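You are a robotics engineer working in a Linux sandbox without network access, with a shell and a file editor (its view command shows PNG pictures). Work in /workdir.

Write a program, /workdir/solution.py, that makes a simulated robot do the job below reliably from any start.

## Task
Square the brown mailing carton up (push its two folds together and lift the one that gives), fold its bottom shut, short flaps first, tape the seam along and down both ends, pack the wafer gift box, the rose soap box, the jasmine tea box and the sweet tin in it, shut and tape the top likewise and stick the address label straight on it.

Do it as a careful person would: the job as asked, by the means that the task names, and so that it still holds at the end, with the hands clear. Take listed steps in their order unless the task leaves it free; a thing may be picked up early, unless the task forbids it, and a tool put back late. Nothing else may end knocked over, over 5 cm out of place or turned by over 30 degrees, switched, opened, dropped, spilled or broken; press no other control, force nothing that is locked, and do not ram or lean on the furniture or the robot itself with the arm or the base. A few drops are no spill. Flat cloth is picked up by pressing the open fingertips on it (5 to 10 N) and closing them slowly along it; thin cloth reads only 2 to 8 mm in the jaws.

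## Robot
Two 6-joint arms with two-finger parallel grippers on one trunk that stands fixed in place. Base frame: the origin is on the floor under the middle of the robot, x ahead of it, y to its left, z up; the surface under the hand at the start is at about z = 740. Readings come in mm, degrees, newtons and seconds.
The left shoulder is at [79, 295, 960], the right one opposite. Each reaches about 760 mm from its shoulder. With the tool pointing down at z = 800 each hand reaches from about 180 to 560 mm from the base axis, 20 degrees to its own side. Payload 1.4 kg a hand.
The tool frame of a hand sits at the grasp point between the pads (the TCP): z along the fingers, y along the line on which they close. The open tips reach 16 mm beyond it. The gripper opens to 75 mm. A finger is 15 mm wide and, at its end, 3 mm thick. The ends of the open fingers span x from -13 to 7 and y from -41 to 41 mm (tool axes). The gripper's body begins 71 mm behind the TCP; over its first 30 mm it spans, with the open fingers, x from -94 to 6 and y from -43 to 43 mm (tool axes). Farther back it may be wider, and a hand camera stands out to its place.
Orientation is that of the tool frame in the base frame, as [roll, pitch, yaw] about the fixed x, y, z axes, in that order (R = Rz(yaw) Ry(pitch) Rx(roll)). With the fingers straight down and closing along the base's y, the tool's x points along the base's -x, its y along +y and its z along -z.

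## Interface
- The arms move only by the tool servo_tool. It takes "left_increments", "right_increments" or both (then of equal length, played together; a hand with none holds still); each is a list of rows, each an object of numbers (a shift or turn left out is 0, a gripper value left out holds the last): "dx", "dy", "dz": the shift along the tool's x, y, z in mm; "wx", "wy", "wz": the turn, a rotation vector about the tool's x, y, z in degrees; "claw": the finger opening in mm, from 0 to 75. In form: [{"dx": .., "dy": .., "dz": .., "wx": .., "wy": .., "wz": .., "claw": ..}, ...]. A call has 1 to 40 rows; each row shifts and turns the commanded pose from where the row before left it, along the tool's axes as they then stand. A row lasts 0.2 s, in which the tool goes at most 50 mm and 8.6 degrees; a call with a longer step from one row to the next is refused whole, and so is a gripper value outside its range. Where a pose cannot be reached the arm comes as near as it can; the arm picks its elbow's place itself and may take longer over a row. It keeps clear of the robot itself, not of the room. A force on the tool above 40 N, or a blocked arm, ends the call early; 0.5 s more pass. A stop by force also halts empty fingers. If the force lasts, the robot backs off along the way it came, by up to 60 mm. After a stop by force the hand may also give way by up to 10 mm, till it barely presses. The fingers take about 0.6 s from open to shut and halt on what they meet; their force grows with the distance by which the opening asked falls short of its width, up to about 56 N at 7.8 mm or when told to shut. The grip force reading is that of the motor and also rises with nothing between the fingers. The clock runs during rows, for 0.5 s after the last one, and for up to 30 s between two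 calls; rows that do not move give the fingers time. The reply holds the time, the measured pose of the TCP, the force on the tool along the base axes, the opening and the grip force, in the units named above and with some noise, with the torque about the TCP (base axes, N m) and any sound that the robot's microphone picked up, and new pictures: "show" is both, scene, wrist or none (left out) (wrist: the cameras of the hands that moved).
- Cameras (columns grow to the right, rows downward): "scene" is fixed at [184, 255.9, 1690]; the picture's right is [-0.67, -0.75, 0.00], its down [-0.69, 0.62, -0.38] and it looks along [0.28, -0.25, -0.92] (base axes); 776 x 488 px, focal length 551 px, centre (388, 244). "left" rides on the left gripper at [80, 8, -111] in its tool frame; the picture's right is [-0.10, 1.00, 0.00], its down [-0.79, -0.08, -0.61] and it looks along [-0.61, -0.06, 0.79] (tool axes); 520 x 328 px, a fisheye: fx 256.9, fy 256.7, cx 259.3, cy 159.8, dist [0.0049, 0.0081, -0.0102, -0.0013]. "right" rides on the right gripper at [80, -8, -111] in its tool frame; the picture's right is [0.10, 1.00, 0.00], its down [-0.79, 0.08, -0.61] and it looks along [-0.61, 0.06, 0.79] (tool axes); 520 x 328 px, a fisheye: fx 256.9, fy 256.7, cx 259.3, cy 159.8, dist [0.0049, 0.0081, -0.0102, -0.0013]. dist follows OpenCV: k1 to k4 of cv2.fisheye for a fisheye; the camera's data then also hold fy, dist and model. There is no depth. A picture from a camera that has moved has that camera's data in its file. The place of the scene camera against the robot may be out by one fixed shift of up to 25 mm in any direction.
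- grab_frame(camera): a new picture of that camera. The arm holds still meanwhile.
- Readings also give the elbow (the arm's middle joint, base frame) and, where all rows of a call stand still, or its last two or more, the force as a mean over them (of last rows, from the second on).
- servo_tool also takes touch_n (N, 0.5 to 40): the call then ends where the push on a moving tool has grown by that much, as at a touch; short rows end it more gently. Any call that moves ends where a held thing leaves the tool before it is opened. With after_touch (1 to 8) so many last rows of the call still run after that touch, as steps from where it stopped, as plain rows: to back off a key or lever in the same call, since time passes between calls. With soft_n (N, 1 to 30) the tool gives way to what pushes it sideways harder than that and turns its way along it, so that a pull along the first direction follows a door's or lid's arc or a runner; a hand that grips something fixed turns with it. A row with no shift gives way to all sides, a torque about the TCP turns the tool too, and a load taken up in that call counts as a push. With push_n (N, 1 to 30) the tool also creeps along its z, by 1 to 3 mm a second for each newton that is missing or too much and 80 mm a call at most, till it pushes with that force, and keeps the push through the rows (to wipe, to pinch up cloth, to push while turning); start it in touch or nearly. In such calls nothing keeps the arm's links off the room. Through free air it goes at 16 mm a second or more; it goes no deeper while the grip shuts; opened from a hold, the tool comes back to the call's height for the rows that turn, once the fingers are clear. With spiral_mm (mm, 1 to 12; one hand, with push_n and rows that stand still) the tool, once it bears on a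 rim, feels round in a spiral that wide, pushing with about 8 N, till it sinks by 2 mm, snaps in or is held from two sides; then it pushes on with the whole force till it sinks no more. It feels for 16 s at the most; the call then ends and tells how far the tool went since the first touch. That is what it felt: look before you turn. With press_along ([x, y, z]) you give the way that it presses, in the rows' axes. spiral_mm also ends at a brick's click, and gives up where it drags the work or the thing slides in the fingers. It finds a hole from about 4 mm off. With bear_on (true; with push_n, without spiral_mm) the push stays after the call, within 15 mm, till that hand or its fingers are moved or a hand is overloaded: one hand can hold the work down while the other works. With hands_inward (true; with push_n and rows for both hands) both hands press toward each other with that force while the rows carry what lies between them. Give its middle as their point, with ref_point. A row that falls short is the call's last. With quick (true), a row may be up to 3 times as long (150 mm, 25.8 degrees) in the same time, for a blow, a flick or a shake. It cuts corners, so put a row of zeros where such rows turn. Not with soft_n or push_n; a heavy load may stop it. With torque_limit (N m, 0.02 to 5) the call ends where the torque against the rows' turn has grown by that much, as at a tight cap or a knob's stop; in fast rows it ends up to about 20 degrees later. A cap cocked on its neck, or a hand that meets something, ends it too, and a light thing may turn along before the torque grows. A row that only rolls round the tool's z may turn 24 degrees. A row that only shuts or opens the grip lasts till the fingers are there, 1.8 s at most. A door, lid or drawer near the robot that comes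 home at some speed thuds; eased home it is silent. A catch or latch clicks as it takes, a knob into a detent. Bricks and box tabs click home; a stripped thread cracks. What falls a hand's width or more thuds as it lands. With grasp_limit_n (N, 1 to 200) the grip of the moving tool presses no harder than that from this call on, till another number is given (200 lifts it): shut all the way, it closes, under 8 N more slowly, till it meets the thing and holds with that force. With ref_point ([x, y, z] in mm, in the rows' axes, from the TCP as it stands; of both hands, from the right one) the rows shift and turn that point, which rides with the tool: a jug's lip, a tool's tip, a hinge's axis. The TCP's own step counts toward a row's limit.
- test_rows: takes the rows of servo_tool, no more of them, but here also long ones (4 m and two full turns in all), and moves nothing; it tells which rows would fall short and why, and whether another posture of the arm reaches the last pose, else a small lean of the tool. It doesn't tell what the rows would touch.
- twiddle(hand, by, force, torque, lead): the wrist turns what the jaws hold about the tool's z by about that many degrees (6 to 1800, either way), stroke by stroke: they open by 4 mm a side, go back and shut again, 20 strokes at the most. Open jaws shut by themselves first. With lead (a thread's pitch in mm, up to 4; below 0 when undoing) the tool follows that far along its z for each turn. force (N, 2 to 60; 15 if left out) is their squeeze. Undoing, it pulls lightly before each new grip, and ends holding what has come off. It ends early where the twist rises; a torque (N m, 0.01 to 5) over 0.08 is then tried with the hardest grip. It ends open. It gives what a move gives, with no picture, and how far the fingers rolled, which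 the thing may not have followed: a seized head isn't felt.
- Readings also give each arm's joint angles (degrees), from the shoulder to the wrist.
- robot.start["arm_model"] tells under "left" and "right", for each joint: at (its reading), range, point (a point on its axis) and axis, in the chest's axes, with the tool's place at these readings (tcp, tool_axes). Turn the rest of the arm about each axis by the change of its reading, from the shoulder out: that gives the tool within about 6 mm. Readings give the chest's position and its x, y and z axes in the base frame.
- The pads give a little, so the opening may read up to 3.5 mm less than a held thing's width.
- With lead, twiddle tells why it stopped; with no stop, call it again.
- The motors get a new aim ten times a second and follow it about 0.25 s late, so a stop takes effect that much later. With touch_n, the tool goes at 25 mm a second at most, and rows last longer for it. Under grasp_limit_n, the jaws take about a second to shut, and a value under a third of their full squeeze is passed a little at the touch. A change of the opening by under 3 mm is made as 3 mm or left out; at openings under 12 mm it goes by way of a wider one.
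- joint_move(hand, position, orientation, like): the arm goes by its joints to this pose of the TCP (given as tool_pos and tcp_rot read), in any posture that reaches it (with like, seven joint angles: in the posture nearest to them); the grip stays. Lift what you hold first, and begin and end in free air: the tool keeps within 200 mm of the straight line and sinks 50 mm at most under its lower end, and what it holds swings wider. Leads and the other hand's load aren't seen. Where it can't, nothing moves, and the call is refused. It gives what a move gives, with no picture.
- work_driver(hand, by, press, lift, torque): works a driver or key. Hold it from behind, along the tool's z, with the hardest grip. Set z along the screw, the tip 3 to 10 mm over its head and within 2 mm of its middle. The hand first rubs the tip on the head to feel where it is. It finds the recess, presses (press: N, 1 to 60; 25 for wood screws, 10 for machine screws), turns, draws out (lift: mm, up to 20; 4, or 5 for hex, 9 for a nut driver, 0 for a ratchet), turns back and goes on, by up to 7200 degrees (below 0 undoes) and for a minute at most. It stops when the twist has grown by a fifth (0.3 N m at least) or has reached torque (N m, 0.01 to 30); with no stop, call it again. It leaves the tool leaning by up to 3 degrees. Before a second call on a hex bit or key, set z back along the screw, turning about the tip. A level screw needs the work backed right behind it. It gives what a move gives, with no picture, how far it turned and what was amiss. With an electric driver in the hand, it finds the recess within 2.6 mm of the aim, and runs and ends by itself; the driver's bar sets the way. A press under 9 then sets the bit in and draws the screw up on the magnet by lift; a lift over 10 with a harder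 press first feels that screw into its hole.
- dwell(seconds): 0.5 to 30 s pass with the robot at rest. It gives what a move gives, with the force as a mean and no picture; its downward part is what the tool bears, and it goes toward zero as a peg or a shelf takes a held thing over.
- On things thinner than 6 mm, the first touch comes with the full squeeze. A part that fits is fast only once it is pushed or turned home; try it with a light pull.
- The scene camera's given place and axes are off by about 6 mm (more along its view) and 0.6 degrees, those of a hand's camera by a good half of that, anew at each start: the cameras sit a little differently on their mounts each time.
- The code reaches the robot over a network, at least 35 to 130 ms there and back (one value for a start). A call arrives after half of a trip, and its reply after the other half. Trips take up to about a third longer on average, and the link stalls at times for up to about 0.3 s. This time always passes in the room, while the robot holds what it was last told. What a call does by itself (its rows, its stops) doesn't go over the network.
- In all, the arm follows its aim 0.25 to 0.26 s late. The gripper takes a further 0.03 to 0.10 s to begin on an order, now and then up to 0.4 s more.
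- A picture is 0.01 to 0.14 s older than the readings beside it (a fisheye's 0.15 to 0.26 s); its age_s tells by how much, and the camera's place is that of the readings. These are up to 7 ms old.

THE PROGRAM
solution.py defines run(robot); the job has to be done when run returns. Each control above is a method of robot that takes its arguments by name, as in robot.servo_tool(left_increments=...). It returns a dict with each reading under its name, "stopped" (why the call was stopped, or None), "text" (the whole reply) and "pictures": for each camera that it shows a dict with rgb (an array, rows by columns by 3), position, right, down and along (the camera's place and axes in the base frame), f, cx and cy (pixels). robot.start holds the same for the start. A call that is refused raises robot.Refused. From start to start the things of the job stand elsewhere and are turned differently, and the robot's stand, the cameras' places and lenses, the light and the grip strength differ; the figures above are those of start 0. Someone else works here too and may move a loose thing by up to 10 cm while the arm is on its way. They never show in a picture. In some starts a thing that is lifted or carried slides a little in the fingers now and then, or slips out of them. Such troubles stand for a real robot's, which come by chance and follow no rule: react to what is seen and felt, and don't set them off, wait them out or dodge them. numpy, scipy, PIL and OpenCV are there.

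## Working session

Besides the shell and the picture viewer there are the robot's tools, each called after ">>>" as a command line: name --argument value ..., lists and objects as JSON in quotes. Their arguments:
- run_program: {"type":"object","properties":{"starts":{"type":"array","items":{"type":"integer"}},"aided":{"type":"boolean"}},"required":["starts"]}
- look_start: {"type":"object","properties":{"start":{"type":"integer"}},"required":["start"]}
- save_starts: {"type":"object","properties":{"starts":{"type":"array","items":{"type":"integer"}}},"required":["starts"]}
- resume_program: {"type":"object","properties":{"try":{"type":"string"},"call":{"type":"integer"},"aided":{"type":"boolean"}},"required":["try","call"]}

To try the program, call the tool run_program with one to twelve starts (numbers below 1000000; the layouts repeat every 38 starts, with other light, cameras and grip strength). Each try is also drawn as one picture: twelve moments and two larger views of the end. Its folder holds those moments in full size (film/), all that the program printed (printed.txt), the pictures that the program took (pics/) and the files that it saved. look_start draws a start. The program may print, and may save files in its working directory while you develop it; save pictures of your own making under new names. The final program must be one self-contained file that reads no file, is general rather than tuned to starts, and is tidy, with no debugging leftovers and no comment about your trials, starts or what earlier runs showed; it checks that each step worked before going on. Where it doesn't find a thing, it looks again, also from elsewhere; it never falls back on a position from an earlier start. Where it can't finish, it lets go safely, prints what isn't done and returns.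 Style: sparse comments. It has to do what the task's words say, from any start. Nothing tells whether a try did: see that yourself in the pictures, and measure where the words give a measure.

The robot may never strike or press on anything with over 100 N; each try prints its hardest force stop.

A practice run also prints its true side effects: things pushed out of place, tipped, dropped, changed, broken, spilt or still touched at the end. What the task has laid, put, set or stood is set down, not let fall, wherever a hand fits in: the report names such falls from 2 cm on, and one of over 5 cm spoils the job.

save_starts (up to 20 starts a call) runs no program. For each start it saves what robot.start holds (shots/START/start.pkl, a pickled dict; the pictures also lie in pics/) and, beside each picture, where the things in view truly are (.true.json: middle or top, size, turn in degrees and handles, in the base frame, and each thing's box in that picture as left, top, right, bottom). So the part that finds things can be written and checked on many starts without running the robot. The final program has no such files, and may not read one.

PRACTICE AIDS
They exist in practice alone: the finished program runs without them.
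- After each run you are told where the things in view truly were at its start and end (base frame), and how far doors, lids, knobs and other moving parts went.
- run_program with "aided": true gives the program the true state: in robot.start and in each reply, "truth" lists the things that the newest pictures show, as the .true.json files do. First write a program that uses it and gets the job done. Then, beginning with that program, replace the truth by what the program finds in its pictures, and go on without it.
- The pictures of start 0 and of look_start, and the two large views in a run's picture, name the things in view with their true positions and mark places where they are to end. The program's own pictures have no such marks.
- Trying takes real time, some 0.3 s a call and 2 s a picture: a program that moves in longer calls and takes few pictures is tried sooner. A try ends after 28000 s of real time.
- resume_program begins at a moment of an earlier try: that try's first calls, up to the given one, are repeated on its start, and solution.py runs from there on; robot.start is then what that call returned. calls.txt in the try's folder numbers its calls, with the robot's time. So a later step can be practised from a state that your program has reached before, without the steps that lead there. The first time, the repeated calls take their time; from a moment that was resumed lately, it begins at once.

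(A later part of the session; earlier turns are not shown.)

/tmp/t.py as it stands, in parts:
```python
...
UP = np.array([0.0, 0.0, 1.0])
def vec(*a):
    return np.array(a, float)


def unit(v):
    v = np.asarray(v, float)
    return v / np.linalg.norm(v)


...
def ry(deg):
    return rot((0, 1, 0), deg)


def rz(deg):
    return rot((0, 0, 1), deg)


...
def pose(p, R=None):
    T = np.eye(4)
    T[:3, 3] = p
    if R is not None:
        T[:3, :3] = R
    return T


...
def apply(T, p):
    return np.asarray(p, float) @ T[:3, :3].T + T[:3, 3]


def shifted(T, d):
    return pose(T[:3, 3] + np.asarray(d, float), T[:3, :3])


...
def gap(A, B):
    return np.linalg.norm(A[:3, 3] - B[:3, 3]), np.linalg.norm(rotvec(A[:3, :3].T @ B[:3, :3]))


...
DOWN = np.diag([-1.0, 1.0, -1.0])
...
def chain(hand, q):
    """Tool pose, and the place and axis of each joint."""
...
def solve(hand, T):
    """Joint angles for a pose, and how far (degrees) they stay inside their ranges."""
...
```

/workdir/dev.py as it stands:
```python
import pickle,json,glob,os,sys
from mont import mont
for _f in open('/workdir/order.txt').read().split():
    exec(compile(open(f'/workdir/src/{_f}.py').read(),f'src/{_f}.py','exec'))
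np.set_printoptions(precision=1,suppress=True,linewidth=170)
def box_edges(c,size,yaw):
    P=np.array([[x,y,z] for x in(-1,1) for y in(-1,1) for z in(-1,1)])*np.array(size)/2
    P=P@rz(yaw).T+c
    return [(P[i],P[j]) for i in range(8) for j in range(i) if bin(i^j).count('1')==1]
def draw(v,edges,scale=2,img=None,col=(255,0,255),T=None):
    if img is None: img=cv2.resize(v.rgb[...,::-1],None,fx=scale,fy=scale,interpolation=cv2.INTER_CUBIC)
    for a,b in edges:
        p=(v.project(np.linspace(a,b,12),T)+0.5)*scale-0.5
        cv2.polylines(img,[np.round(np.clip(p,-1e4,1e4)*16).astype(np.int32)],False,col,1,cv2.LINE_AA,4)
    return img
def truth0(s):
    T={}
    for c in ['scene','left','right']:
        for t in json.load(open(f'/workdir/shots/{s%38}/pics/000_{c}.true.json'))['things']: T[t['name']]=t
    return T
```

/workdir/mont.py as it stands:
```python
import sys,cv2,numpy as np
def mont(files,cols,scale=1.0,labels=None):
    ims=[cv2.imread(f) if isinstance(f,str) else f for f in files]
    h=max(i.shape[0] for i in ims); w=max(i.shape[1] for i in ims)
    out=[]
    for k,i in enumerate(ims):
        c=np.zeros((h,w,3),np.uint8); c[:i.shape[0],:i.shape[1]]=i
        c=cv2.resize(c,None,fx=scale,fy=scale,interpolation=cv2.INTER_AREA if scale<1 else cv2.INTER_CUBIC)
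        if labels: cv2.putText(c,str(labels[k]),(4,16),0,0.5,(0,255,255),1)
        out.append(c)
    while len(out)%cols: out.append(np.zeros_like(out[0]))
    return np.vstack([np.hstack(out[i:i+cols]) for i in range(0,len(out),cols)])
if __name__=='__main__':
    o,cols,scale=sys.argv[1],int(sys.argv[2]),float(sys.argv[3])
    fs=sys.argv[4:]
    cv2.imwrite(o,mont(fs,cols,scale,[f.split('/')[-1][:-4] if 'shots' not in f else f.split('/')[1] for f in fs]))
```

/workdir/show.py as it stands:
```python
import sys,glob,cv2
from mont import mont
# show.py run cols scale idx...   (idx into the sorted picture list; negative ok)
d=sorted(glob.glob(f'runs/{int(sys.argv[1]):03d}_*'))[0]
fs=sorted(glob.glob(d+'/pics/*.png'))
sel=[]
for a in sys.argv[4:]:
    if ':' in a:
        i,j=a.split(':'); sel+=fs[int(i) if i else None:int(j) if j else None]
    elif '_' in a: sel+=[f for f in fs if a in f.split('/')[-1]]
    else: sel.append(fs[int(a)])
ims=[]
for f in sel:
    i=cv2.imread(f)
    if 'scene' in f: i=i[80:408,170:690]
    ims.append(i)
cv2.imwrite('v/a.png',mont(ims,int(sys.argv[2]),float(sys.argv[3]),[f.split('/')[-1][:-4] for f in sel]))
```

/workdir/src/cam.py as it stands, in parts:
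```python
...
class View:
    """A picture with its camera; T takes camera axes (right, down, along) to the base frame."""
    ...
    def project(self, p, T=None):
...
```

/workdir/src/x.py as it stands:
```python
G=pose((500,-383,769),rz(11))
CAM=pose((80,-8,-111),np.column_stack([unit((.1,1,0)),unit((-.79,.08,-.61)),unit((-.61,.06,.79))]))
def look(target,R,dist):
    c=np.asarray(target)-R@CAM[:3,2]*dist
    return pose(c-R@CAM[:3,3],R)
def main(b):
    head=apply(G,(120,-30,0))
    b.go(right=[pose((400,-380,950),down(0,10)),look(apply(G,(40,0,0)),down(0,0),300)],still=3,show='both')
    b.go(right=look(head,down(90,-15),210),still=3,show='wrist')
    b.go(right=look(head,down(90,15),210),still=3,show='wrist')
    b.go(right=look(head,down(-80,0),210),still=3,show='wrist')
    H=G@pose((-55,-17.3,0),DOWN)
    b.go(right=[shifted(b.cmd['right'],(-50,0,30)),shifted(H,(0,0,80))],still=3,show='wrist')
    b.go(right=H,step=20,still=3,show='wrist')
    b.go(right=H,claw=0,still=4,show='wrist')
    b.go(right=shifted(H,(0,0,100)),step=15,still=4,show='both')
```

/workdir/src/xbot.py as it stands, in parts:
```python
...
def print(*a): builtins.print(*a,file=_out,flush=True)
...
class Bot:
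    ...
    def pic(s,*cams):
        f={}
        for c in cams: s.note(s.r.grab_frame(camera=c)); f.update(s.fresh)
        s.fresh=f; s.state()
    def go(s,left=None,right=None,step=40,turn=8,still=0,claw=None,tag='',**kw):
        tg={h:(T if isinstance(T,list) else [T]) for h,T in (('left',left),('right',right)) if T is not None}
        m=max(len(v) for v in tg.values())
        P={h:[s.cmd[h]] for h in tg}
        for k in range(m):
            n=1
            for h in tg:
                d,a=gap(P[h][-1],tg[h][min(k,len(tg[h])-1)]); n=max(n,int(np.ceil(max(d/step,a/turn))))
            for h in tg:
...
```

```bash
cd /workdir && cat > lay.py <<'E'
from dev import *
def layout(s):
    T=truth0(s); o={}
    for k,n in (('car','brown mailing carton inside'),('gun','red tape gun'),('feed','label feeder'),('waf','wafer gift box'),('soap','rose soap box'),('tea','jasmine tea box'),('tin','sweet tin')):
        t=T.get(n)
        o[k]=None if t is None else (*(t.get('centre') or t['top'])[:2],t['yaw'])
    return o
if __name__=='__main__':
  for s in range(38):
    print(s,' '.join('%s %d,%d,%d'%(k,*v) if v else k+' -' for k,v in layout(s).items()))
E
python3 lay.py
```

```text
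0 car 342,15,-107 gun 500,-383,11 feed 402,352,-86 waf 612,263,159 soap 601,-78,-165 tea 581,135,31 tin 616,22,54
1 car 339,-12,-111 gun - feed 378,193,-104 waf 701,30,104 soap 573,-183,32 tea 590,-70,-159 tin 511,-354,105
2 car 317,15,-87 gun - feed 305,269,-87 waf 474,210,-13 soap 538,-20,-85 tea 597,94,45 tin 561,-122,-114
3 car 270,-129,-137 gun - feed - waf 483,93,-33 soap 651,-125,-125 tea 475,-54,59 tin 542,-131,173
4 car 406,90,-99 gun - feed 361,327,-71 waf 492,330,-74 soap 676,389,-162 tea 601,262,-59 tin 631,-37,40
5 car 391,121,-81 gun 514,-275,19 feed 351,373,-81 waf 289,255,-162 soap 657,-80,24 tea 636,124,-113 tin 696,37,-152
6 car 413,38,-99 gun 514,-357,20 feed 433,266,-96 waf 629,241,99 soap 648,-42,106 tea 652,75,-7 tin 621,-165,-126
7 car 350,-40,-98 gun 395,-455,-5 feed 398,178,-119 waf 737,199,-147 soap 740,75,64 tea 661,4,-11 tin 584,-119,-170
8 car 303,75,-102 gun 347,-395,-12 feed 398,275,-82 waf 562,222,35 soap 528,-236,-178 tea 536,-5,-138 tin 594,-145,17
9 car 350,-167,-104 gun 367,-520,-2 feed 447,182,-76 waf 592,66,60 soap 573,-224,109 tea 608,-101,-169 tin 551,-351,140
10 car 381,-10,-93 gun - feed 394,263,-128 waf 601,211,-128 soap 645,-67,85 tea 635,29,-165 tin 622,-186,152
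11 car 349,62,-64 gun 472,-353,17 feed 373,286,-82 waf 513,354,68 soap 645,24,-120 tea 642,232,45 tin 660,-108,121
12 car 451,-125,-112 gun - feed - waf 704,218,-153 soap 712,-156,-164 tea 675,2,-38 tin 678,-277,11
13 car 325,-46,-109 gun 385,-443,11 feed 328,253,-79 waf 586,162,-172 soap 567,-90,81 tea 594,47,83 tin 542,-308,81
14 car 392,16,-103 gun 588,-256,6 feed 317,365,-72 waf 444,327,-89 soap 619,59,72 tea 620,340,113 tin 690,-77,-126
15 car 458,135,-88 gun 636,-282,6 feed 416,363,-59 waf 673,319,-169 soap 696,52,82 tea 728,166,-26 tin 636,-153,18
16 car 355,-46,-84 gun - feed 310,262,-92 waf 482,168,-56 soap 600,-61,13 tea 589,115,99 tin 617,-152,-59
17 car 424,89,-96 gun - feed 489,321,-69 waf 664,377,11 soap 687,110,113 tea 692,289,36 tin 735,-140,-115
18 car 407,-44,-88 gun 537,-476,2 feed 468,239,-100 waf 659,250,-124 soap 683,-125,46 tea 709,78,-91 tin 655,-288,108
19 car 328,-29,-78 gun - feed 414,236,-82 waf 557,242,-109 soap 641,-75,91 tea 625,68,-172 tin 599,-232,71
20 car 305,-183,-118 gun 209,-505,-23 feed - waf 519,-77,-130 soap 691,-105,-166 tea 529,-284,-142 tin 565,-192,-130
21 car 381,-73,-105 gun 399,-432,-12 feed - waf 717,167,140 soap 582,66,-78 tea 706,-41,-23 tin 567,-321,-175
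22 car 335,41,-83 gun - feed 304,294,-83 waf 538,355,114 soap 593,25,-87 tea 552,198,-15 tin 600,-132,80
23 car 391,-3,-111 gun 411,-486,-16 feed 411,185,-108 waf 543,246,68 soap 632,39,-44 tea 609,-133,93 tin 549,-298,152
24 car 387,-66,-80 gun - feed 309,282,-88 waf 622,361,139 soap 607,-6,-51 tea 347,155,176 tin 642,-119,-24
25 car 394,-95,-123 gun - feed - waf 598,23,-15 soap 592,-191,45 tea 683,-58,56 tin 504,-378,-121
26 car 316,-77,-83 gun 405,-392,6 feed 435,191,-114 waf 621,178,175 soap 608,27,64 tea 553,-94,23 tin 562,-182,-16
27 car 349,-114,-87 gun - feed 368,263,-98 waf 608,229,62 soap 608,-177,175 tea 591,-55,-50 tin 630,-274,178
28 car 380,-43,-68 gun - feed 436,210,-119 waf 622,267,-132 soap 683,138,150 tea 668,-55,-39 tin 642,-299,-174
29 car 415,-40,-95 gun 434,-455,5 feed - waf 689,221,-36 soap 647,-58,-37 tea 654,109,-11 tin 629,-300,24
30 car 374,-74,-133 gun - feed - waf 546,292,41 soap 596,-92,-92 tea 591,151,49 tin 556,-269,33
31 car 356,81,-106 gun 513,-307,16 feed 330,349,-87 waf 450,381,105 soap 589,109,166 tea 638,371,-160 tin 616,-54,107
32 car 350,62,-90 gun 431,-402,-4 feed 379,294,-86 waf 616,277,-63 soap 606,22,-172 tea 590,-148,50 tin 579,-304,-100
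33 car 459,-30,-100 gun 449,-446,0 feed 502,221,-100 waf 750,189,110 soap 678,-165,23 tea 728,-65,-146 tin 681,-258,57
34 car 304,60,-90 gun 507,-339,-9 feed 301,285,-67 waf 521,312,-89 soap 611,-18,-41 tea 679,271,24 tin 568,-200,-70
35 car 383,0,-94 gun 411,-414,6 feed 403,254,-94 waf 528,251,78 soap 658,-63,145 tea 656,37,-59 tin 623,-199,97
36 car 358,-43,-90 gun - feed 348,214,-85 waf 541,242,-94 soap 638,15,160 tea 642,120,136 tin 616,-143,-77
37 car 303,30,-82 gun - feed 268,282,-82 waf 563,56,-9 soap 596,-41,-91 tea 523,253,118 tin 610,-156,28
```

```bash
cd /workdir && sed -i 's/G=pose((500,-383,769),rz(11))/G=pose((411,-414,769),rz(6))/; s/pose((400,-380,950),down(0,10))/pose((330,-380,950),down(0,10))/' src/x.py && python3 xb.py && python3 -c "
import pickle
for s in (0,35,8,20):
    r=pickle.load(open(f'shots/{s}/start.pkl','rb')); print(r['left_tool_pos'],r['right_tool_pos'])"
```

```text
!! unreachable right 4 8 (array([ -21.9,   71.8,   29. ,   84.9,   76.1, -112.6]), np.float64(-0.7299712165885239)) #3  r 
!! unreachable right 0 26 (array([ -21.9,   71.8,   29. ,   84.9,   76.1, -112.6]), np.float64(-0.7299712165885239)) #4  r 
dry run done
[322.7, 229.0, 954.6] [322.4, -90.9, 954.1]
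[311.1, 119.1, 1001.3] [315.2, -107.0, 954.6]
[348.4, 187.1, 954.8] [281.4, -440.0, 953.6]
[304.7, 383.2, 954.1] [287.5, -270.1, 989.6]
```

```bash
cd /workdir && sed -i 's/down(90,15),210/down(85,15),205/' src/x.py && python3 xb.py
```

```text
dry run done
```

>>> run_program --starts '[35]' --aided true

```text
start 35: the program ran to its end; ended at 25 s after 8 calls; force stops 0; side effects: pc gun is still touched; picture: runs/012_start35/film.png
truly, at the start (base frame, mm): wafer gift box middle [528.0, 251.0, 757.0], turned 78.0 degrees; brown mailing carton inside top [383.0, 0.0, 818.0], turned -94.0 degrees; rose soap box middle [658.0, -63.0, 755.0], turned 145.0 degrees; jasmine tea box middle [656.0, 37.0, 759.0], turned -59.0 degrees; sweet tin middle [623.0, -199.0, 757.0], turned 97.0 degrees; address label middle [377.0, 256.0, 815.0], turned -94.0 degrees; brown mailing carton back bottom flap middle [328.0, -146.0, 751.0], turned to 0.0 degrees (shut 90.0, open 0.0); brown mailing carton back wall middle [416.0, -153.0, 751.0], turned to 178.0 degrees (shut 90.0, open 0.0); brown mailing carton front bottom flap middle [339.0, 3.0, 742.0], turned to 0.0 degrees (shut 90.0, open 0.0); brown mailing carton left bottom flap middle [345.0, 33.0, 748.0], turned to 0.0 degrees (shut 90.0, open 0.0); brown mailing carton left wall middle [430.0, 27.0, 748.0], turned to 2.0 degrees (shut 90.0, open 0.0); label feeder middle [403.0, 254.0, 777.0], turned -94.0 degrees; brown mailing carton back top flap middle [505.0, -160.0, 751.0], turned to 0.0 degrees (shut 90.0, open 0.0); brown mailing carton front top flap middle [516.0, -10.0, 742.0], turned to 0.0 degrees (shut 90.0, open 0.0); brown mailing carton left top flap middle [515.0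, 20.0, 748.0], turned to 0.0 degrees (shut 90.0, open 0.0); red tape gun middle [411.0, -414.0, 769.0], turned 6.0 degrees
truly, at the end (base frame, mm): wafer gift box middle [528.0, 251.0, 757.0], turned 78.0 degrees; brown mailing carton inside top [383.0, 0.0, 818.0], turned -94.0 degrees; rose soap box middle [658.0, -63.0, 755.0], turned 145.0 degrees; jasmine tea box middle [656.0, 37.0, 759.0], turned -59.0 degrees; sweet tin middle [623.0, -199.0, 757.0], turned 97.0 degrees; address label middle [377.0, 256.0, 815.0], turned -94.0 degrees; red tape gun middle [406.0, -408.0, 855.0], turned 7.0 degrees; brown mailing carton left bottom flap middle [345.0, 33.0, 748.0], turned to 0.0 degrees (shut 90.0, open 0.0); label feeder middle [403.0, 254.0, 777.0], turned -94.0 degrees; brown mailing carton right bottom flap middle [329.0, -177.0, 744.0], turned to -0.0 degrees (shut 90.0, open 0.0); brown mailing carton right wall middle [414.0, -183.0, 744.0], turned to 2.0 degrees (shut 90.0, open 0.0); brown mailing carton front bottom flap middle [339.0, 3.0, 742.0], turned to 0.0 degrees (shut 90.0, open 0.0); brown mailing carton left wall middle [430.0, 27.0, 748.0], turned to 2.0 degrees (shut 90.0, open 0.0); brown mailing carton right top flap middle [499.0, -189.0, 744.0], turned to -0.0 degrees (shut 90.0, open 0.0); brown mailing carton back wall middle [416.0, -153.0, 751.0], turned to 178.0 degrees (shut 90.0, open 0.0); brown mailing carton back bottom flap middle [328.0, -146.0, 751.0], turned to 0.0 degrees (shut 90.0, open 0.0)
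truly, parts that move: brown mailing carton back bottom flap turns from 90 (shut) to 0 (open) degrees: 0 at the start, 0 to 0 on the way, 0 at the end; brown mailing carton back wall turns from 90 (shut) to 0 (open) degrees: 178 at the start, 178 to 178 on the way, 178 at the end; brown mailing carton front bottom flap turns from 90 (shut) to 0 (open) degrees: 0 at the start, 0 to 0 on the way, 0 at the end; brown mailing carton left bottom flap turns from 90 (shut) to 0 (open) degrees: 0 at the start, 0 to 0 on the way, 0 at the end; brown mailing carton left wall turns from 90 (shut) to 0 (open) degrees: 2 at the start, 2 to 2 on the way, 2 at the end; brown mailing carton back top flap turns from 90 (shut) to 0 (open) degrees: 0 at the start, 0 to 0 on the way, 0 at the end; brown mailing carton front top flap turns from 90 (shut) to 0 (open) degrees: 0 at the start, 0 to 0 on the way, 0 at the end; brown mailing carton left top flap turns from 90 (shut) to 0 (open) degrees: 0 at the start, 0 to 0 on the way, 0 at the end
```

```bash
cd /workdir && grep -v TRUTH runs/012_start35/out.txt; grep TRUTH runs/012_start35/out.txt | tail -1; ls runs/012_start35/pics; python3 show.py 12 2 1.5 1:5
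```

```text
#1  r t 3.0 [ 346.8 -417.9  896. ] err [-1.   1.9  1. ] [ 0.1 -0.1  0. ] F [-1.4  0.9 -0.7] op 75.0
#2  r t 6.7 [ 537.4 -462.2  836.8] err [-0.7  1.4  2.3] [ 0.2 -0.2 -0.3] F [-4.3  0.6 -0. ] op 75.0
#3  r t 8.8 [ 533.9 -487.9  810.1] err [1.1 0.3 3.5] [-0.4 -0.4 -0.2] F [-3.5  1.7 -0.1] op 75.0
#4  r t 14.2 [ 520.4 -385.3  819.9] err [-0.2 -0.6 -4. ] [0.2 0.3 0.3] F [ 3.6 -1.3 -0.2] op 75.0
#5  r t 18.1 [ 358.2 -436.1  847.8] err [ 0.1  0.9 -1.2] [-0.1  0.5  0.1] F [ 1.4 -0.6 -0.2] op 75.0
#6  r t 20.1 [ 359.3 -436.9  771.9] err [1.2 0.1 2.9] [-0.2 -0.   0.2] F [-0.7  0.2  1.5] op 75.0
#7  r t 22.2 [ 356.1 -435.9  771.4] err [-2.   1.1  2.4] [0.1 0.5 0.2] F [-0.8  0.8  1.8] op 21.8
#8  r t 25.1 [ 350.8 -433.1  858.7] err [ -7.3   3.9 -10.3] [0.7 2.4 0.3] F [-0.8  0.3 -4.9] op 21.8
    TRUTH bbf=0 bw=178 fbf=0 lbf=0 lw=2 rbf=0 rtf=0 rw=2 [('red tape gun', [406.0, -408.0, 855.0], 7.0, 2)]
000_left.json
000_left.png
000_right.json
000_right.png
000_scene.json
000_scene.png
001_right.json
001_right.png
001_scene.json
001_scene.png
002_right.json
002_right.png
003_right.json
003_right.png
005_right.json
005_right.png
007_right.json
007_right.png
008_right.json
008_right.png
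010_right.json
010_right.png
011_right.json
011_right.png
011_scene.json
011_scene.png
```

View /workdir/v/a.png

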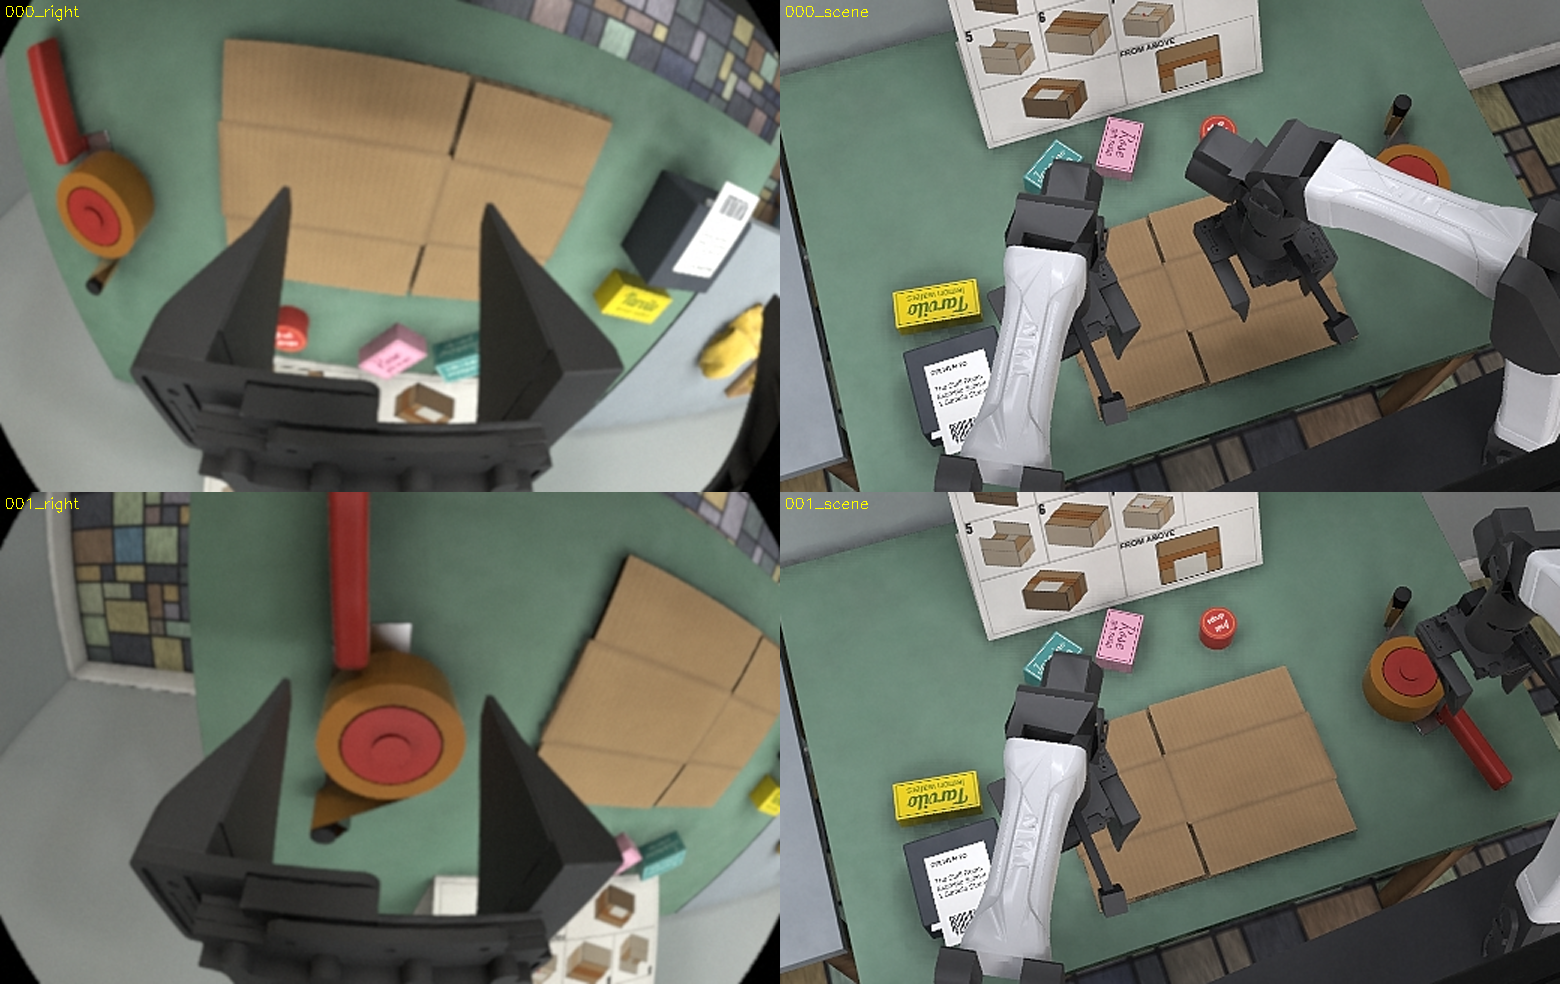

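```bash
cd /workdir && cat > crop.py <<'E'
import sys,glob,cv2
from mont import mont
# crop.py run cols scale name[:x0,y0,x1,y1]...
d=sorted(glob.glob(f'runs/{int(sys.argv[1]):03d}_*'))[0]
ims=[];L=[];box=None
for a in sys.argv[4:]:
    n,_,b=a.partition(':')
    if b: box=[int(x) for x in b.split(',')]
    for f in sorted(glob.glob(d+'/pics/*'+n+'*.png')):
        i=cv2.imread(f)
        if box: i=i[box[1]:box[3],box[0]:box[2]]
        ims.append(i);L.append(f.split('/')[-1][:-4])
m=mont(ims,int(sys.argv[2]),float(sys.argv[3]),L); print(m.shape); cv2.imwrite('v/a.png',m)
E
python3 crop.py 12 2 2.5 002_r:130,40,390,250 003_r 005_r 011_r
```

```text
(1050, 1300, 3)
```

View /workdir/v/a.png

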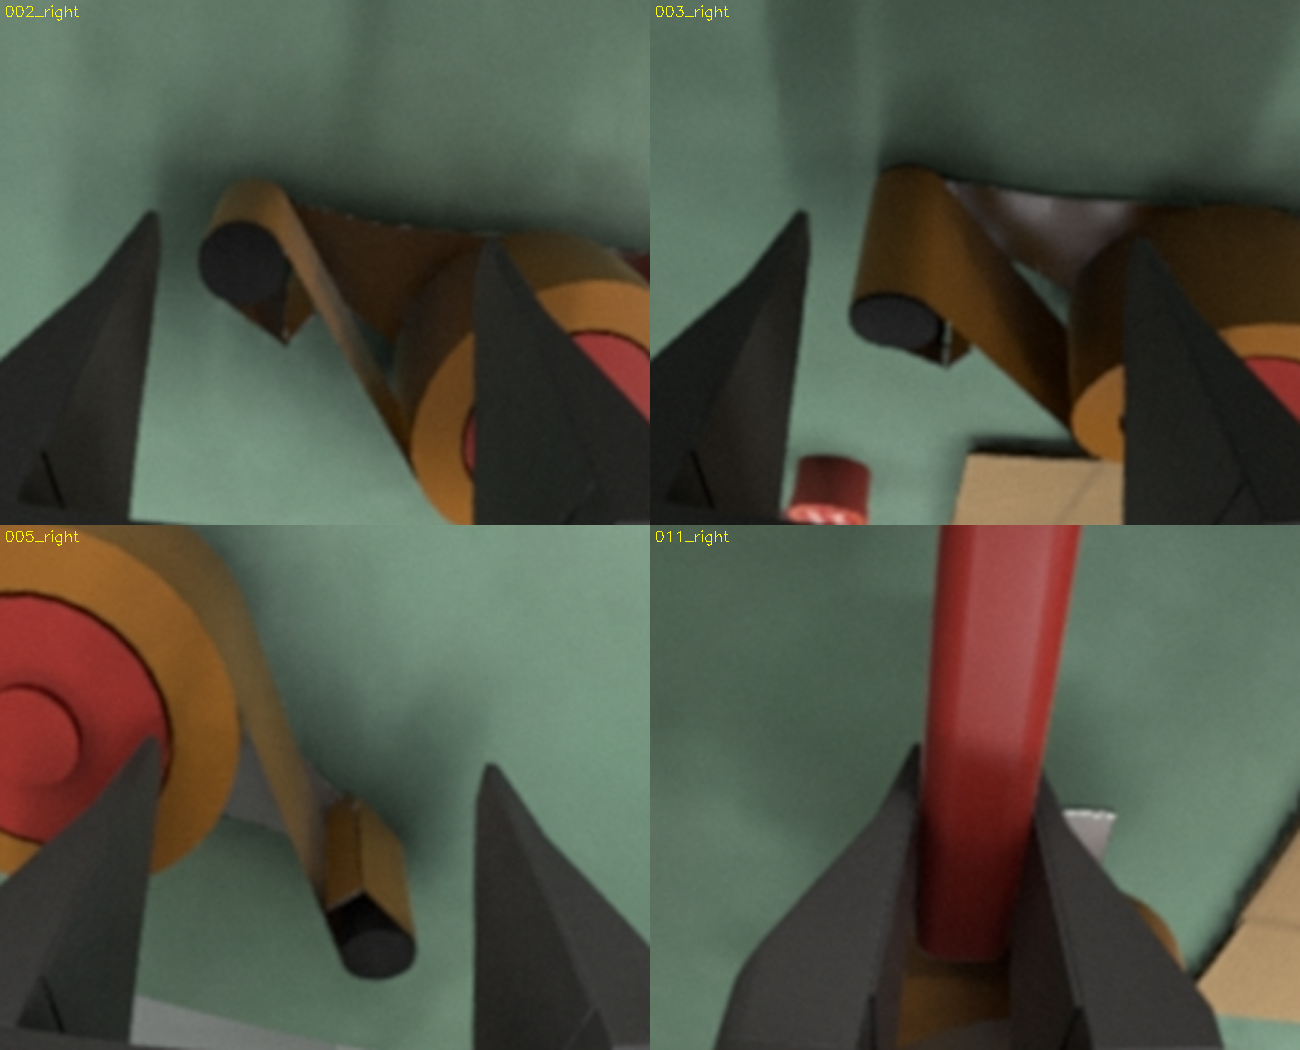

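```bash
cd /workdir && cat >> dev.py <<'E'
def load(run):
    return pickle.load(open(sorted(glob.glob(f'/workdir/runs/{int(run):03d}_*'))[0]+'/log.pkl','rb'))
def rectify(v,F,x0,x1,y0,y1,k=3,grid=20):
    xs=np.arange(x0,x1,1/k); ys=np.arange(y1,y0,-1/k)
    X,Y=np.meshgrid(xs,ys); p=v.project(apply(F,np.stack([X,Y,0*X],-1))).astype(np.float32)
    im=cv2.remap(v.rgb[...,::-1].copy(),p[...,0],p[...,1],cv2.INTER_CUBIC)
    if grid:
        for x in range(int(np.ceil(x0/grid))*grid,x1,grid):
            for y in range(int(np.ceil(y0/grid))*grid,y1,grid): cv2.circle(im,(int((x-x0)*k),int((y1-y)*k)),1,(255,255,0),-1)
            cv2.putText(im,str(x),(int((x-x0)*k)-8,10),0,.35,(255,255,0))
        for y in range(int(np.ceil(y0/grid))*grid,y1,grid): cv2.putText(im,str(y),(0,int((y1-y)*k)+4),0,.35,(255,255,0))
    return im
E
python3 - <<'E'
from dev import *
L=load(12); F=pose((411,-414,794),rz(6))
ims=[rectify(View(L[i]['pictures']['right']),F,50,180,-90,40,4,10) for i in (2,3,4)]
cv2.imwrite('v/a.png',(255*(mont(ims,3)/255)**.7).astype(np.uint8))
E
```

```text
(no output)
```

View /workdir/v/a.png

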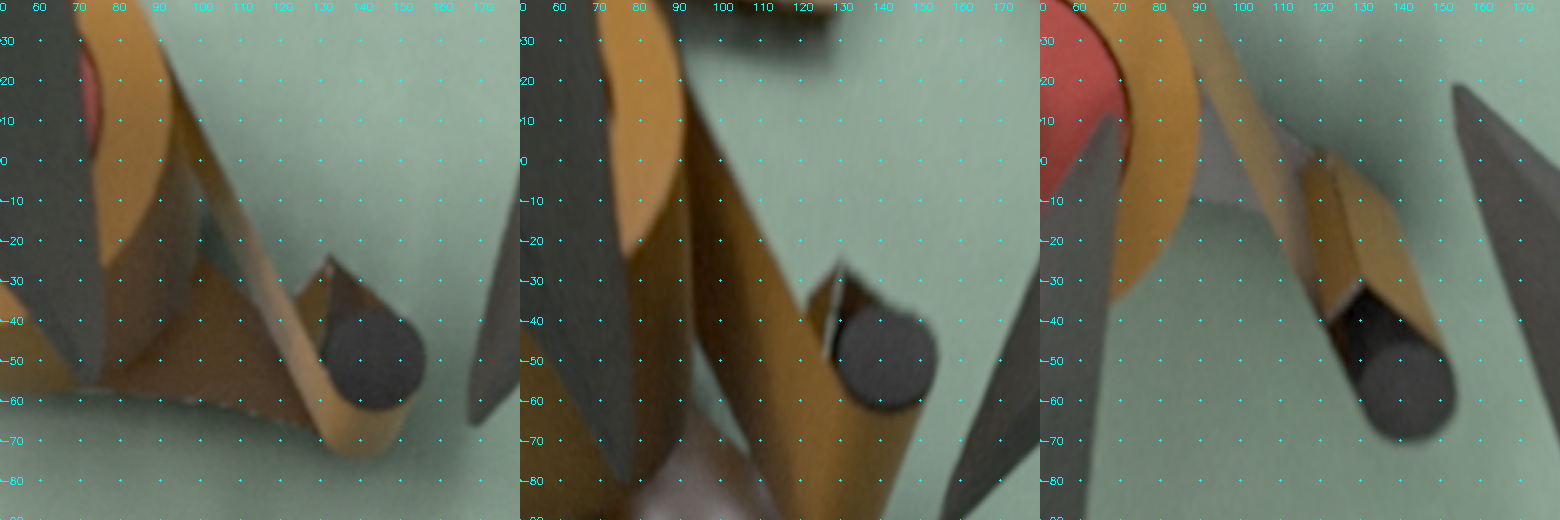

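```bash
cd /workdir
cat > /tmp/scan.py <<'E'
import sys; sys.path.insert(0,'/workdir')
from dev import *
ROL=vec(141.5,-50.5,0)
def gunpose(p,m,a):
    c,s=np.cos(np.radians(a)),np.sin(np.radians(a))
    x=-m*c-UP*s; y=-m*s+UP*c
    return pose(p,np.column_stack([x,y,np.cross(x,y)]))@pose(-ROL)
def path(c,yaw,top):
    m=rz(yaw)[:,0]; o=vec(c[0],c[1],top)
    return [gunpose(o+m*s+UP*z,m,a) for s,z,a in ((-130,-50,92),(-117,12,90),(0,12,70),(117,12,40),(117,-50,35),(130,-50,65))]
for t in (-30,0,30,50):
  for flip in (0,180):
    grip=pose((-55,-17.3,0),ry(-t)@rz(flip)@DOWN)
    print('tilt',t,'flip',flip)
    for c in ((350,0),(400,0),(450,0),(400,-100),(400,80),(450,-100)):
        o=[]
        for yaw in range(60,300,15):
            sp=min(solve('right',G@grip)[1] for top in (845,918) for G in path(c,yaw,top))
            if sp>0: o.append('%d:%d'%(yaw,sp))
        print('  ',c,' '.join(o))
E
python3 /tmp/scan.py
```

```text
tilt -30 flip 0
   (350, 0) 
   (400, 0) 
   (450, 0) 
   (400, -100) 
   (400, 80) 
   (450, -100) 
tilt -30 flip 180
   (350, 0) 
   (400, 0) 
   (450, 0) 
   (400, -100) 
   (400, 80) 
   (450, -100) 
tilt 0 flip 0
   (350, 0) 
   (400, 0) 
   (450, 0) 
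   (400, -100) 
   (400, 80) 
   (450, -100) 
tilt 0 flip 180
   (350, 0) 105:9 120:18 135:17 150:5
   (400, 0) 105:18 120:25 135:17 150:5
   (450, 0) 105:15 120:28 135:18 150:5
   (400, -100) 75:2 90:5 105:14 120:15 135:3
   (400, 80) 120:18 135:29 150:16 165:4
   (450, -100) 90:15 105:25 120:16 135:4
tilt 30 flip 0
   (350, 0) 
   (400, 0) 
   (450, 0) 
   (400, -100) 
   (400, 80) 
   (450, -100) 
tilt 30 flip 180
   (350, 0) 135:19 150:25 165:8
   (400, 0) 135:23 150:13
   (450, 0) 135:17
   (400, -100) 120:18 135:23 150:14
   (400, 80) 150:5
   (450, -100) 120:22 135:19
tilt 50 flip 0
   (350, 0) 
   (400, 0) 
   (450, 0) 
   (400, -100) 
   (400, 80) 
   (450, -100) 
tilt 50 flip 180
   (350, 0) 
   (400, 0) 
   (450, 0) 
   (400, -100) 
   (400, 80) 
   (450, -100) 
```

```bash
cd /workdir && cat > /tmp/scan.py <<'E'
import sys; sys.path.insert(0,'/workdir')
from dev import *
ROL=vec(141.5,-50.5,0)
def gunpose(p,m,a):
    c,s=np.cos(np.radians(a)),np.sin(np.radians(a))
    x=-m*c-UP*s; y=-m*s+UP*c
    return pose(p,np.column_stack([x,y,np.cross(x,y)]))@pose(-ROL)
def path(c,yaw,top):
    m=rz(yaw)[:,0]; o=vec(c[0],c[1],top)
    return [gunpose(o+m*s+UP*z,m,a) for s,z,a in ((-125,-50,82),(-117,12,70),(0,12,55),(117,12,40),(117,-50,35),(130,-50,65))]
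if __name__=='__main__':
 for t in (0,15,30,45,60,75):
    grip=pose((-60,-17.3,0),ry(-t)@DOWN)
    print('tilt',t)
    for c in ((350,0),(400,0),(450,0),(500,0),(400,-100),(400,100),(450,-100),(450,-250),(500,-350)):
        o=[]
        for yaw in range(120,330,5):
            S=[solve('right',G@grip) for top in (845,918) for G in path(c,yaw,top)]
            k=int(np.argmin([x[1] for x in S])); o.append((S[k][1],yaw,k,S[k][0]))
        ok=[x[1] for x in o if x[0]>0]
        print('  ',c,'%.0f yaw %d at %d %s'%max(o,key=lambda x:x[0]),ok[:1],ok[-1:])
E
python3 /tmp/scan.py
```

```text
tilt 0
   (350, 0) -54 yaw 120 at 0 [ 24.9  22.3 162.  -94.2  84.9 172. ] [] []
   (400, 0) -54 yaw 120 at 0 [ 20.6  26.  151.1 -87.1  80.6 172. ] [] []
   (450, 0) -54 yaw 120 at 0 [ 17.5  30.7 139.6 -80.3  77.5 172. ] [] []
   (500, 0) -54 yaw 120 at 0 [ 15.2  36.1 127.3 -73.4  75.2 172. ] [] []
   (400, -100) -54 yaw 120 at 0 [ -0.2  24.4 155.4 -89.8  59.8 172. ] [] []
   (400, 100) -54 yaw 120 at 0 [ 37.   30.9 139.2 -80.1  97.  172. ] [] []
   (450, -100) -54 yaw 120 at 0 [ -0.2  29.1 143.4 -82.5  59.8 172. ] [] []
   (450, -250) -54 yaw 120 at 0 [-25.7  32.8 134.8 -77.6  34.3 172. ] [] []
   (500, -350) -54 yaw 120 at 0 [-34.6  44.5 109.  -63.5  25.4 172. ] [] []
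tilt 15
   (350, 0) -13 yaw 205 at 6 [22.5 69.6 13.8 98.  14.9 80.3] [] []
   (400, 0) -7 yaw 195 at 6 [ 18.2  69.7  13.8  77.3  15.8 101.7] [] []
   (450, 0) -13 yaw 185 at 5 [ 27.    1.2 154.4 -38.8  31.3 130.9] [] []
   (500, 0) -16 yaw 180 at 5 [ 26.7   9.1 146.6 -41.9  35.5 134.5] [] []
   (400, -100) -13 yaw 185 at 4 [  3.5 -31.1 188.  -28.4  13.8  86.4] [] []
   (400, 100) -17 yaw 195 at 5 [ 42.1   7.7 148.5 -42.6  35.9 134.8] [] []
   (450, -100) -10 yaw 180 at 4 [ 12.5  17.  185.3 -92.6  26.2 106.3] [] []
   (450, -250) -4 yaw 165 at 6 [-17.6  61.2  28.8  91.8  14.9  79.7] [] []
   (500, -350) -12 yaw 145 at 4 [ -17.6   21.8  185.1 -100.    30.9  109.5] [] []
tilt 30
   (350, 0) -11 yaw 200 at 4 [ 32.5 -82.4 185.9  12.6  40.8 101. ] [] []
   (400, 0) -10 yaw 185 at 5 [ 37.7 -24.2 157.9  -8.6  52.1 128.4] [] []
   (450, 0) -13 yaw 180 at 5 [ 35.8 -13.1 151.5 -14.7  54.6 130.5] [] []
   (500, 0) -18 yaw 175 at 6 [ 12.7  66.5  13.8  66.1  36.5 120.4] [] []
   (400, -100) -12 yaw 190 at 6 [  6.7  63.9  13.8 100.   29.7  83.5] [] []
   (400, 100) -15 yaw 190 at 5 [ 50.1  -4.9 145.5 -18.4  58.3 133.4] [] []
   (450, -100) -12 yaw 180 at 4 [ 20.7 -51.8 186.9 -22.5  48.3 105.7] [] []
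   (450, -250) -9 yaw 165 at 6 [-17.   62.   16.8  96.6  29.8  86.1] [] []
   (500, -350) -12 yaw 145 at 4 [ -8.  -45.  187.2 -31.5  54.1 108.7] [] []
tilt 45
   (350, 0) -6 yaw 195 at 4 [ 85.1 -88.2 180.4  23.  107.7 124.5] [] []
   (400, 0) -11 yaw 185 at 5 [ 45.1 -29.3 149.1  13.4  69.6 128.5] [] []
   (450, 0) -19 yaw 175 at 5 [ 47.6 -17.3 142.9   5.2  78.9 137.2] [] []
   (500, 0) -24 yaw 170 at 6 [ 14.1  61.9  13.8  76.   52.7 120.5] [] []
   (400, -100) -12 yaw 190 at 6 [  8.7  59.4  13.8 100.1  44.8  88.2] [] []
   (400, 100) -21 yaw 185 at 5 [ 60.4  -8.5 136.4   2.6  81.  139. ] [] []
   (450, -100) -9 yaw 175 at 6 [  4.8  59.4  13.8  89.6  47.2 103.3] [] []
   (450, -250) -16 yaw 170 at 6 [-13.7  59.9  13.8 102.   44.6  84.8] [] []
   (500, -350) -8 yaw 140 at 6 [-28.9  59.4  13.8  88.4  47.6 105. ] [] []
tilt 60
   (350, 0) -19 yaw 200 at 6 [27.2 56.2 13.8 98.  61.2 98.1] [] []
   (400, 0) -26 yaw 185 at 4 [ 94.3 -33.8 166.    2.2 134.7 143.7] [] []
   (450, 0) -27 yaw 175 at 4 [ 85.2 -12.6 155.1  -7.5 135.3 144.6] [] []
   (500, 0) -33 yaw 165 at 6 [ 16.5  58.5  13.8  84.7  68.7 123.8] [] []
   (400, -100) -19 yaw 190 at 4 [  78.4 -107.   169.4   62.   118.4  127.3] [] []
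   (400, 100) -32 yaw 180 at 3 [ 90.7  -6.7 128.   17.2 132.  149.9] [] []
   (450, -100) -23 yaw 175 at 4 [ 80.9 -51.1 170.6  12.6 132.2 140.5] [] []
   (450, -250) -21 yaw 170 at 6 [-10.5  56.2  13.8 102.3  59.9  89.4] [] []
   (500, -350) -24 yaw 140 at 4 [ 47.1 -45.2 169.4   8.7 133.1 141.7] [] []
tilt 75
   (350, 0) -36 yaw 205 at 4 [111.1 -67.2 165.1  52.6 140.5 154.2] [] []
   (400, 0) -41 yaw 190 at 4 [ 99.4 -30.5 157.   27.7 142.  158.8] [] []
   (450, 0) -48 yaw 180 at 6 [ 23.3  56.7  13.8  96.2  79.4 113.4] [] []
   (500, 0) -52 yaw 165 at 4 [ 81.8  13.  120.   30.6 144.7 170.4] [] []
   (400, -100) -32 yaw 200 at 6 [ 18.4  54.5  13.8 104.2  74.8  88.4] [] []
   (400, 100) -53 yaw 145 at 9 [  90.8   61.9   13.8  124.1  138.7 -142.2] [] []
   (450, -100) -38 yaw 180 at 4 [ 87.6 -44.5 161.9  34.9 141.2 156.3] [] []
   (450, -250) -34 yaw 180 at 6 [ -4.1  54.7  13.8 104.6  74.5  85.8] [] []
   (500, -350) -39 yaw 145 at 4 [ 53.3 -39.8 160.5  32.2 141.5 157.2] [] []
```

```bash
cd /workdir
python3 - <<'E'
s=open('src/xbot.py').read()
s=s.replace("    def go(s,","""    def swing(s,h,T):
        a=solve(h,s.cmd[h])[0]; c=solve(h,T)[0]
        P=[chain(h,a+(c-a)*f)[0] for f in np.linspace(0,1,200)]
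        out=[P[0]]
        for A,B in zip(P,P[1:]):
            d,w=gap(out[-1],B)
            if d>38 or w>7.8: out.append(A)
        return out[1:]+[T]
    def go(s,""")
s+='''
CAM={'right':pose((80,-8,-111),np.column_stack([unit((.1,1,0)),unit((-.79,.08,-.61)),unit((-.61,.06,.79))])),
     'left':pose((80,8,-111),np.column_stack([unit((-.1,1,0)),unit((-.79,-.08,-.61)),unit((-.61,-.06,.79))]))}
def look(h,target,R,dist):
    c=np.asarray(target)-R@CAM[h][:3,2]*dist
    return pose(c-R@CAM[h][:3,3],R)
ROL=vec(141.5,-50.5,0)
def gunpose(p,m,a):
    c,s=np.cos(np.radians(a)),np.sin(np.radians(a))
    x=-m*c-UP*s; y=-m*s+UP*c
    return pose(p,np.column_stack([x,y,np.cross(x,y)]))@pose(-ROL)
'''
open('src/xbot.py','w').write(s)
E
cat > src/x.py <<'E'
G=pose((411,-414,769),rz(6))
def main(b):
    G2=G@pose((35,7.5,0),rz(50))@pose((-35,-7.5,0))
    H=G2@pose((-55,-17.3,0),DOWN)
    b.go(right=[shifted(H,(0,0,40))],left=pose((330,200,950),DOWN))
    b.go(right=H,step=10,still=2)
    b.go(right=H,claw=60,still=2,show='scene')
    b.go(right=shifted(H,(0,0,70)))
    grip=pose((-50,-17.3,0),rz(180)@DOWN)
    H=G2@grip
    b.go(right=b.swing('right',shifted(H,(0,0,70))),still=2,show='wrist')
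    b.go(right=H,step=20,still=2)
    b.go(right=H,claw=0,still=3,show='wrist')
    b.go(right=shifted(H,(0,0,100)),step=20)
    m=rz(105)[:,0]
    b.go(right=b.swing('right',gunpose((470,-220,820),m,60)@grip),still=4,show='both')
    b.pic('left')
E
python3 xb.py 12 8
```

```text
resume at t 25.1
dry run done
```

>>> resume_program --try "012_start35" --call 8 --aided true

```text
start 35: the program ran to its end; ended at 50 s after 10 calls; force stops 0; side effects: pc gun is still touched; picture: runs/013_start35/film.png
truly, at the start (base frame, mm): wafer gift box middle [528.0, 251.0, 757.0], turned 78.0 degrees; brown mailing carton inside top [383.0, 0.0, 818.0], turned -94.0 degrees; rose soap box middle [658.0, -63.0, 755.0], turned 145.0 degrees; jasmine tea box middle [656.0, 37.0, 759.0], turned -59.0 degrees; sweet tin middle [623.0, -199.0, 757.0], turned 97.0 degrees; address label middle [377.0, 256.0, 815.0], turned -94.0 degrees; brown mailing carton back bottom flap middle [328.0, -146.0, 751.0], turned to 0.0 degrees (shut 90.0, open 0.0); brown mailing carton back wall middle [416.0, -153.0, 751.0], turned to 178.0 degrees (shut 90.0, open 0.0); brown mailing carton front bottom flap middle [339.0, 3.0, 742.0], turned to 0.0 degrees (shut 90.0, open 0.0); brown mailing carton left bottom flap middle [345.0, 33.0, 748.0], turned to 0.0 degrees (shut 90.0, open 0.0); brown mailing carton left wall middle [430.0, 27.0, 748.0], turned to 2.0 degrees (shut 90.0, open 0.0); label feeder middle [403.0, 254.0, 777.0], turned -94.0 degrees; brown mailing carton back top flap middle [505.0, -160.0, 751.0], turned to 0.0 degrees (shut 90.0, open 0.0); brown mailing carton front top flap middle [516.0, -10.0, 742.0], turned to 0.0 degrees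 (shut 90.0, open 0.0); brown mailing carton left top flap middle [515.0, 20.0, 748.0], turned to 0.0 degrees (shut 90.0, open 0.0); red tape gun middle [411.0, -414.0, 769.0], turned 6.0 degrees
truly, at the end (base frame, mm): wafer gift box middle [528.0, 251.0, 757.0], turned 78.0 degrees; brown mailing carton inside top [383.0, 0.0, 818.0], turned -94.0 degrees; rose soap box middle [658.0, -63.0, 755.0], turned 145.0 degrees; jasmine tea box middle [656.0, 37.0, 759.0], turned -59.0 degrees; sweet tin middle [623.0, -199.0, 757.0], turned 97.0 degrees; address label middle [377.0, 256.0, 815.0], turned -94.0 degrees; red tape gun middle [451.0, -197.0, 937.0], turned -100.0 degrees; label feeder middle [403.0, 254.0, 777.0], turned -94.0 degrees; brown mailing carton back wall middle [416.0, -153.0, 751.0], turned to 178.0 degrees (shut 90.0, open 0.0); brown mailing carton back top flap middle [505.0, -160.0, 751.0], turned to 0.0 degrees (shut 90.0, open 0.0); brown mailing carton back bottom flap middle [328.0, -146.0, 751.0], turned to 0.0 degrees (shut 90.0, open 0.0); brown mailing carton left bottom flap middle [345.0, 33.0, 748.0], turned to 0.0 degrees (shut 90.0, open 0.0); brown mailing carton front top flap middle [516.0, -10.0, 742.0], turned to -0.0 degrees (shut 90.0, open 0.0); brown mailing carton left wall middle [430.0, 27.0, 748.0], turned to 2.0 degrees (shut 90.0, open 0.0); brown mailing carton front bottom flap middle [339.0, 3.0, 742.0], turned to -0.0 degrees (shut 90.0, open 0.0); brown mailing carton left top flap middle [515.0, 20.0, 748.0], turned to 0.0 degrees (shut 90.0, open 0.0)
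truly, parts that move: brown mailing carton back bottom flap turns from 90 (shut) to 0 (open) degrees: 0 at the start, 0 to 0 on the way, 0 at the end; brown mailing carton back wall turns from 90 (shut) to 0 (open) degrees: 178 at the start, 178 to 178 on the way, 178 at the end; brown mailing carton front bottom flap turns from 90 (shut) to 0 (open) degrees: 0 at the start, 0 to 0 on the way, -0 at the end; brown mailing carton left bottom flap turns from 90 (shut) to 0 (open) degrees: 0 at the start, 0 to 0 on the way, 0 at the end; brown mailing carton left wall turns from 90 (shut) to 0 (open) degrees: 2 at the start, 2 to 2 on the way, 2 at the end; brown mailing carton back top flap turns from 90 (shut) to 0 (open) degrees: 0 at the start, 0 to 0 on the way, 0 at the end; brown mailing carton front top flap turns from 90 (shut) to 0 (open) degrees: 0 at the start, 0 to 0 on the way, -0 at the end; brown mailing carton left top flap turns from 90 (shut) to 0 (open) degrees: 0 at the start, 0 to 0 on the way, 0 at the end
```

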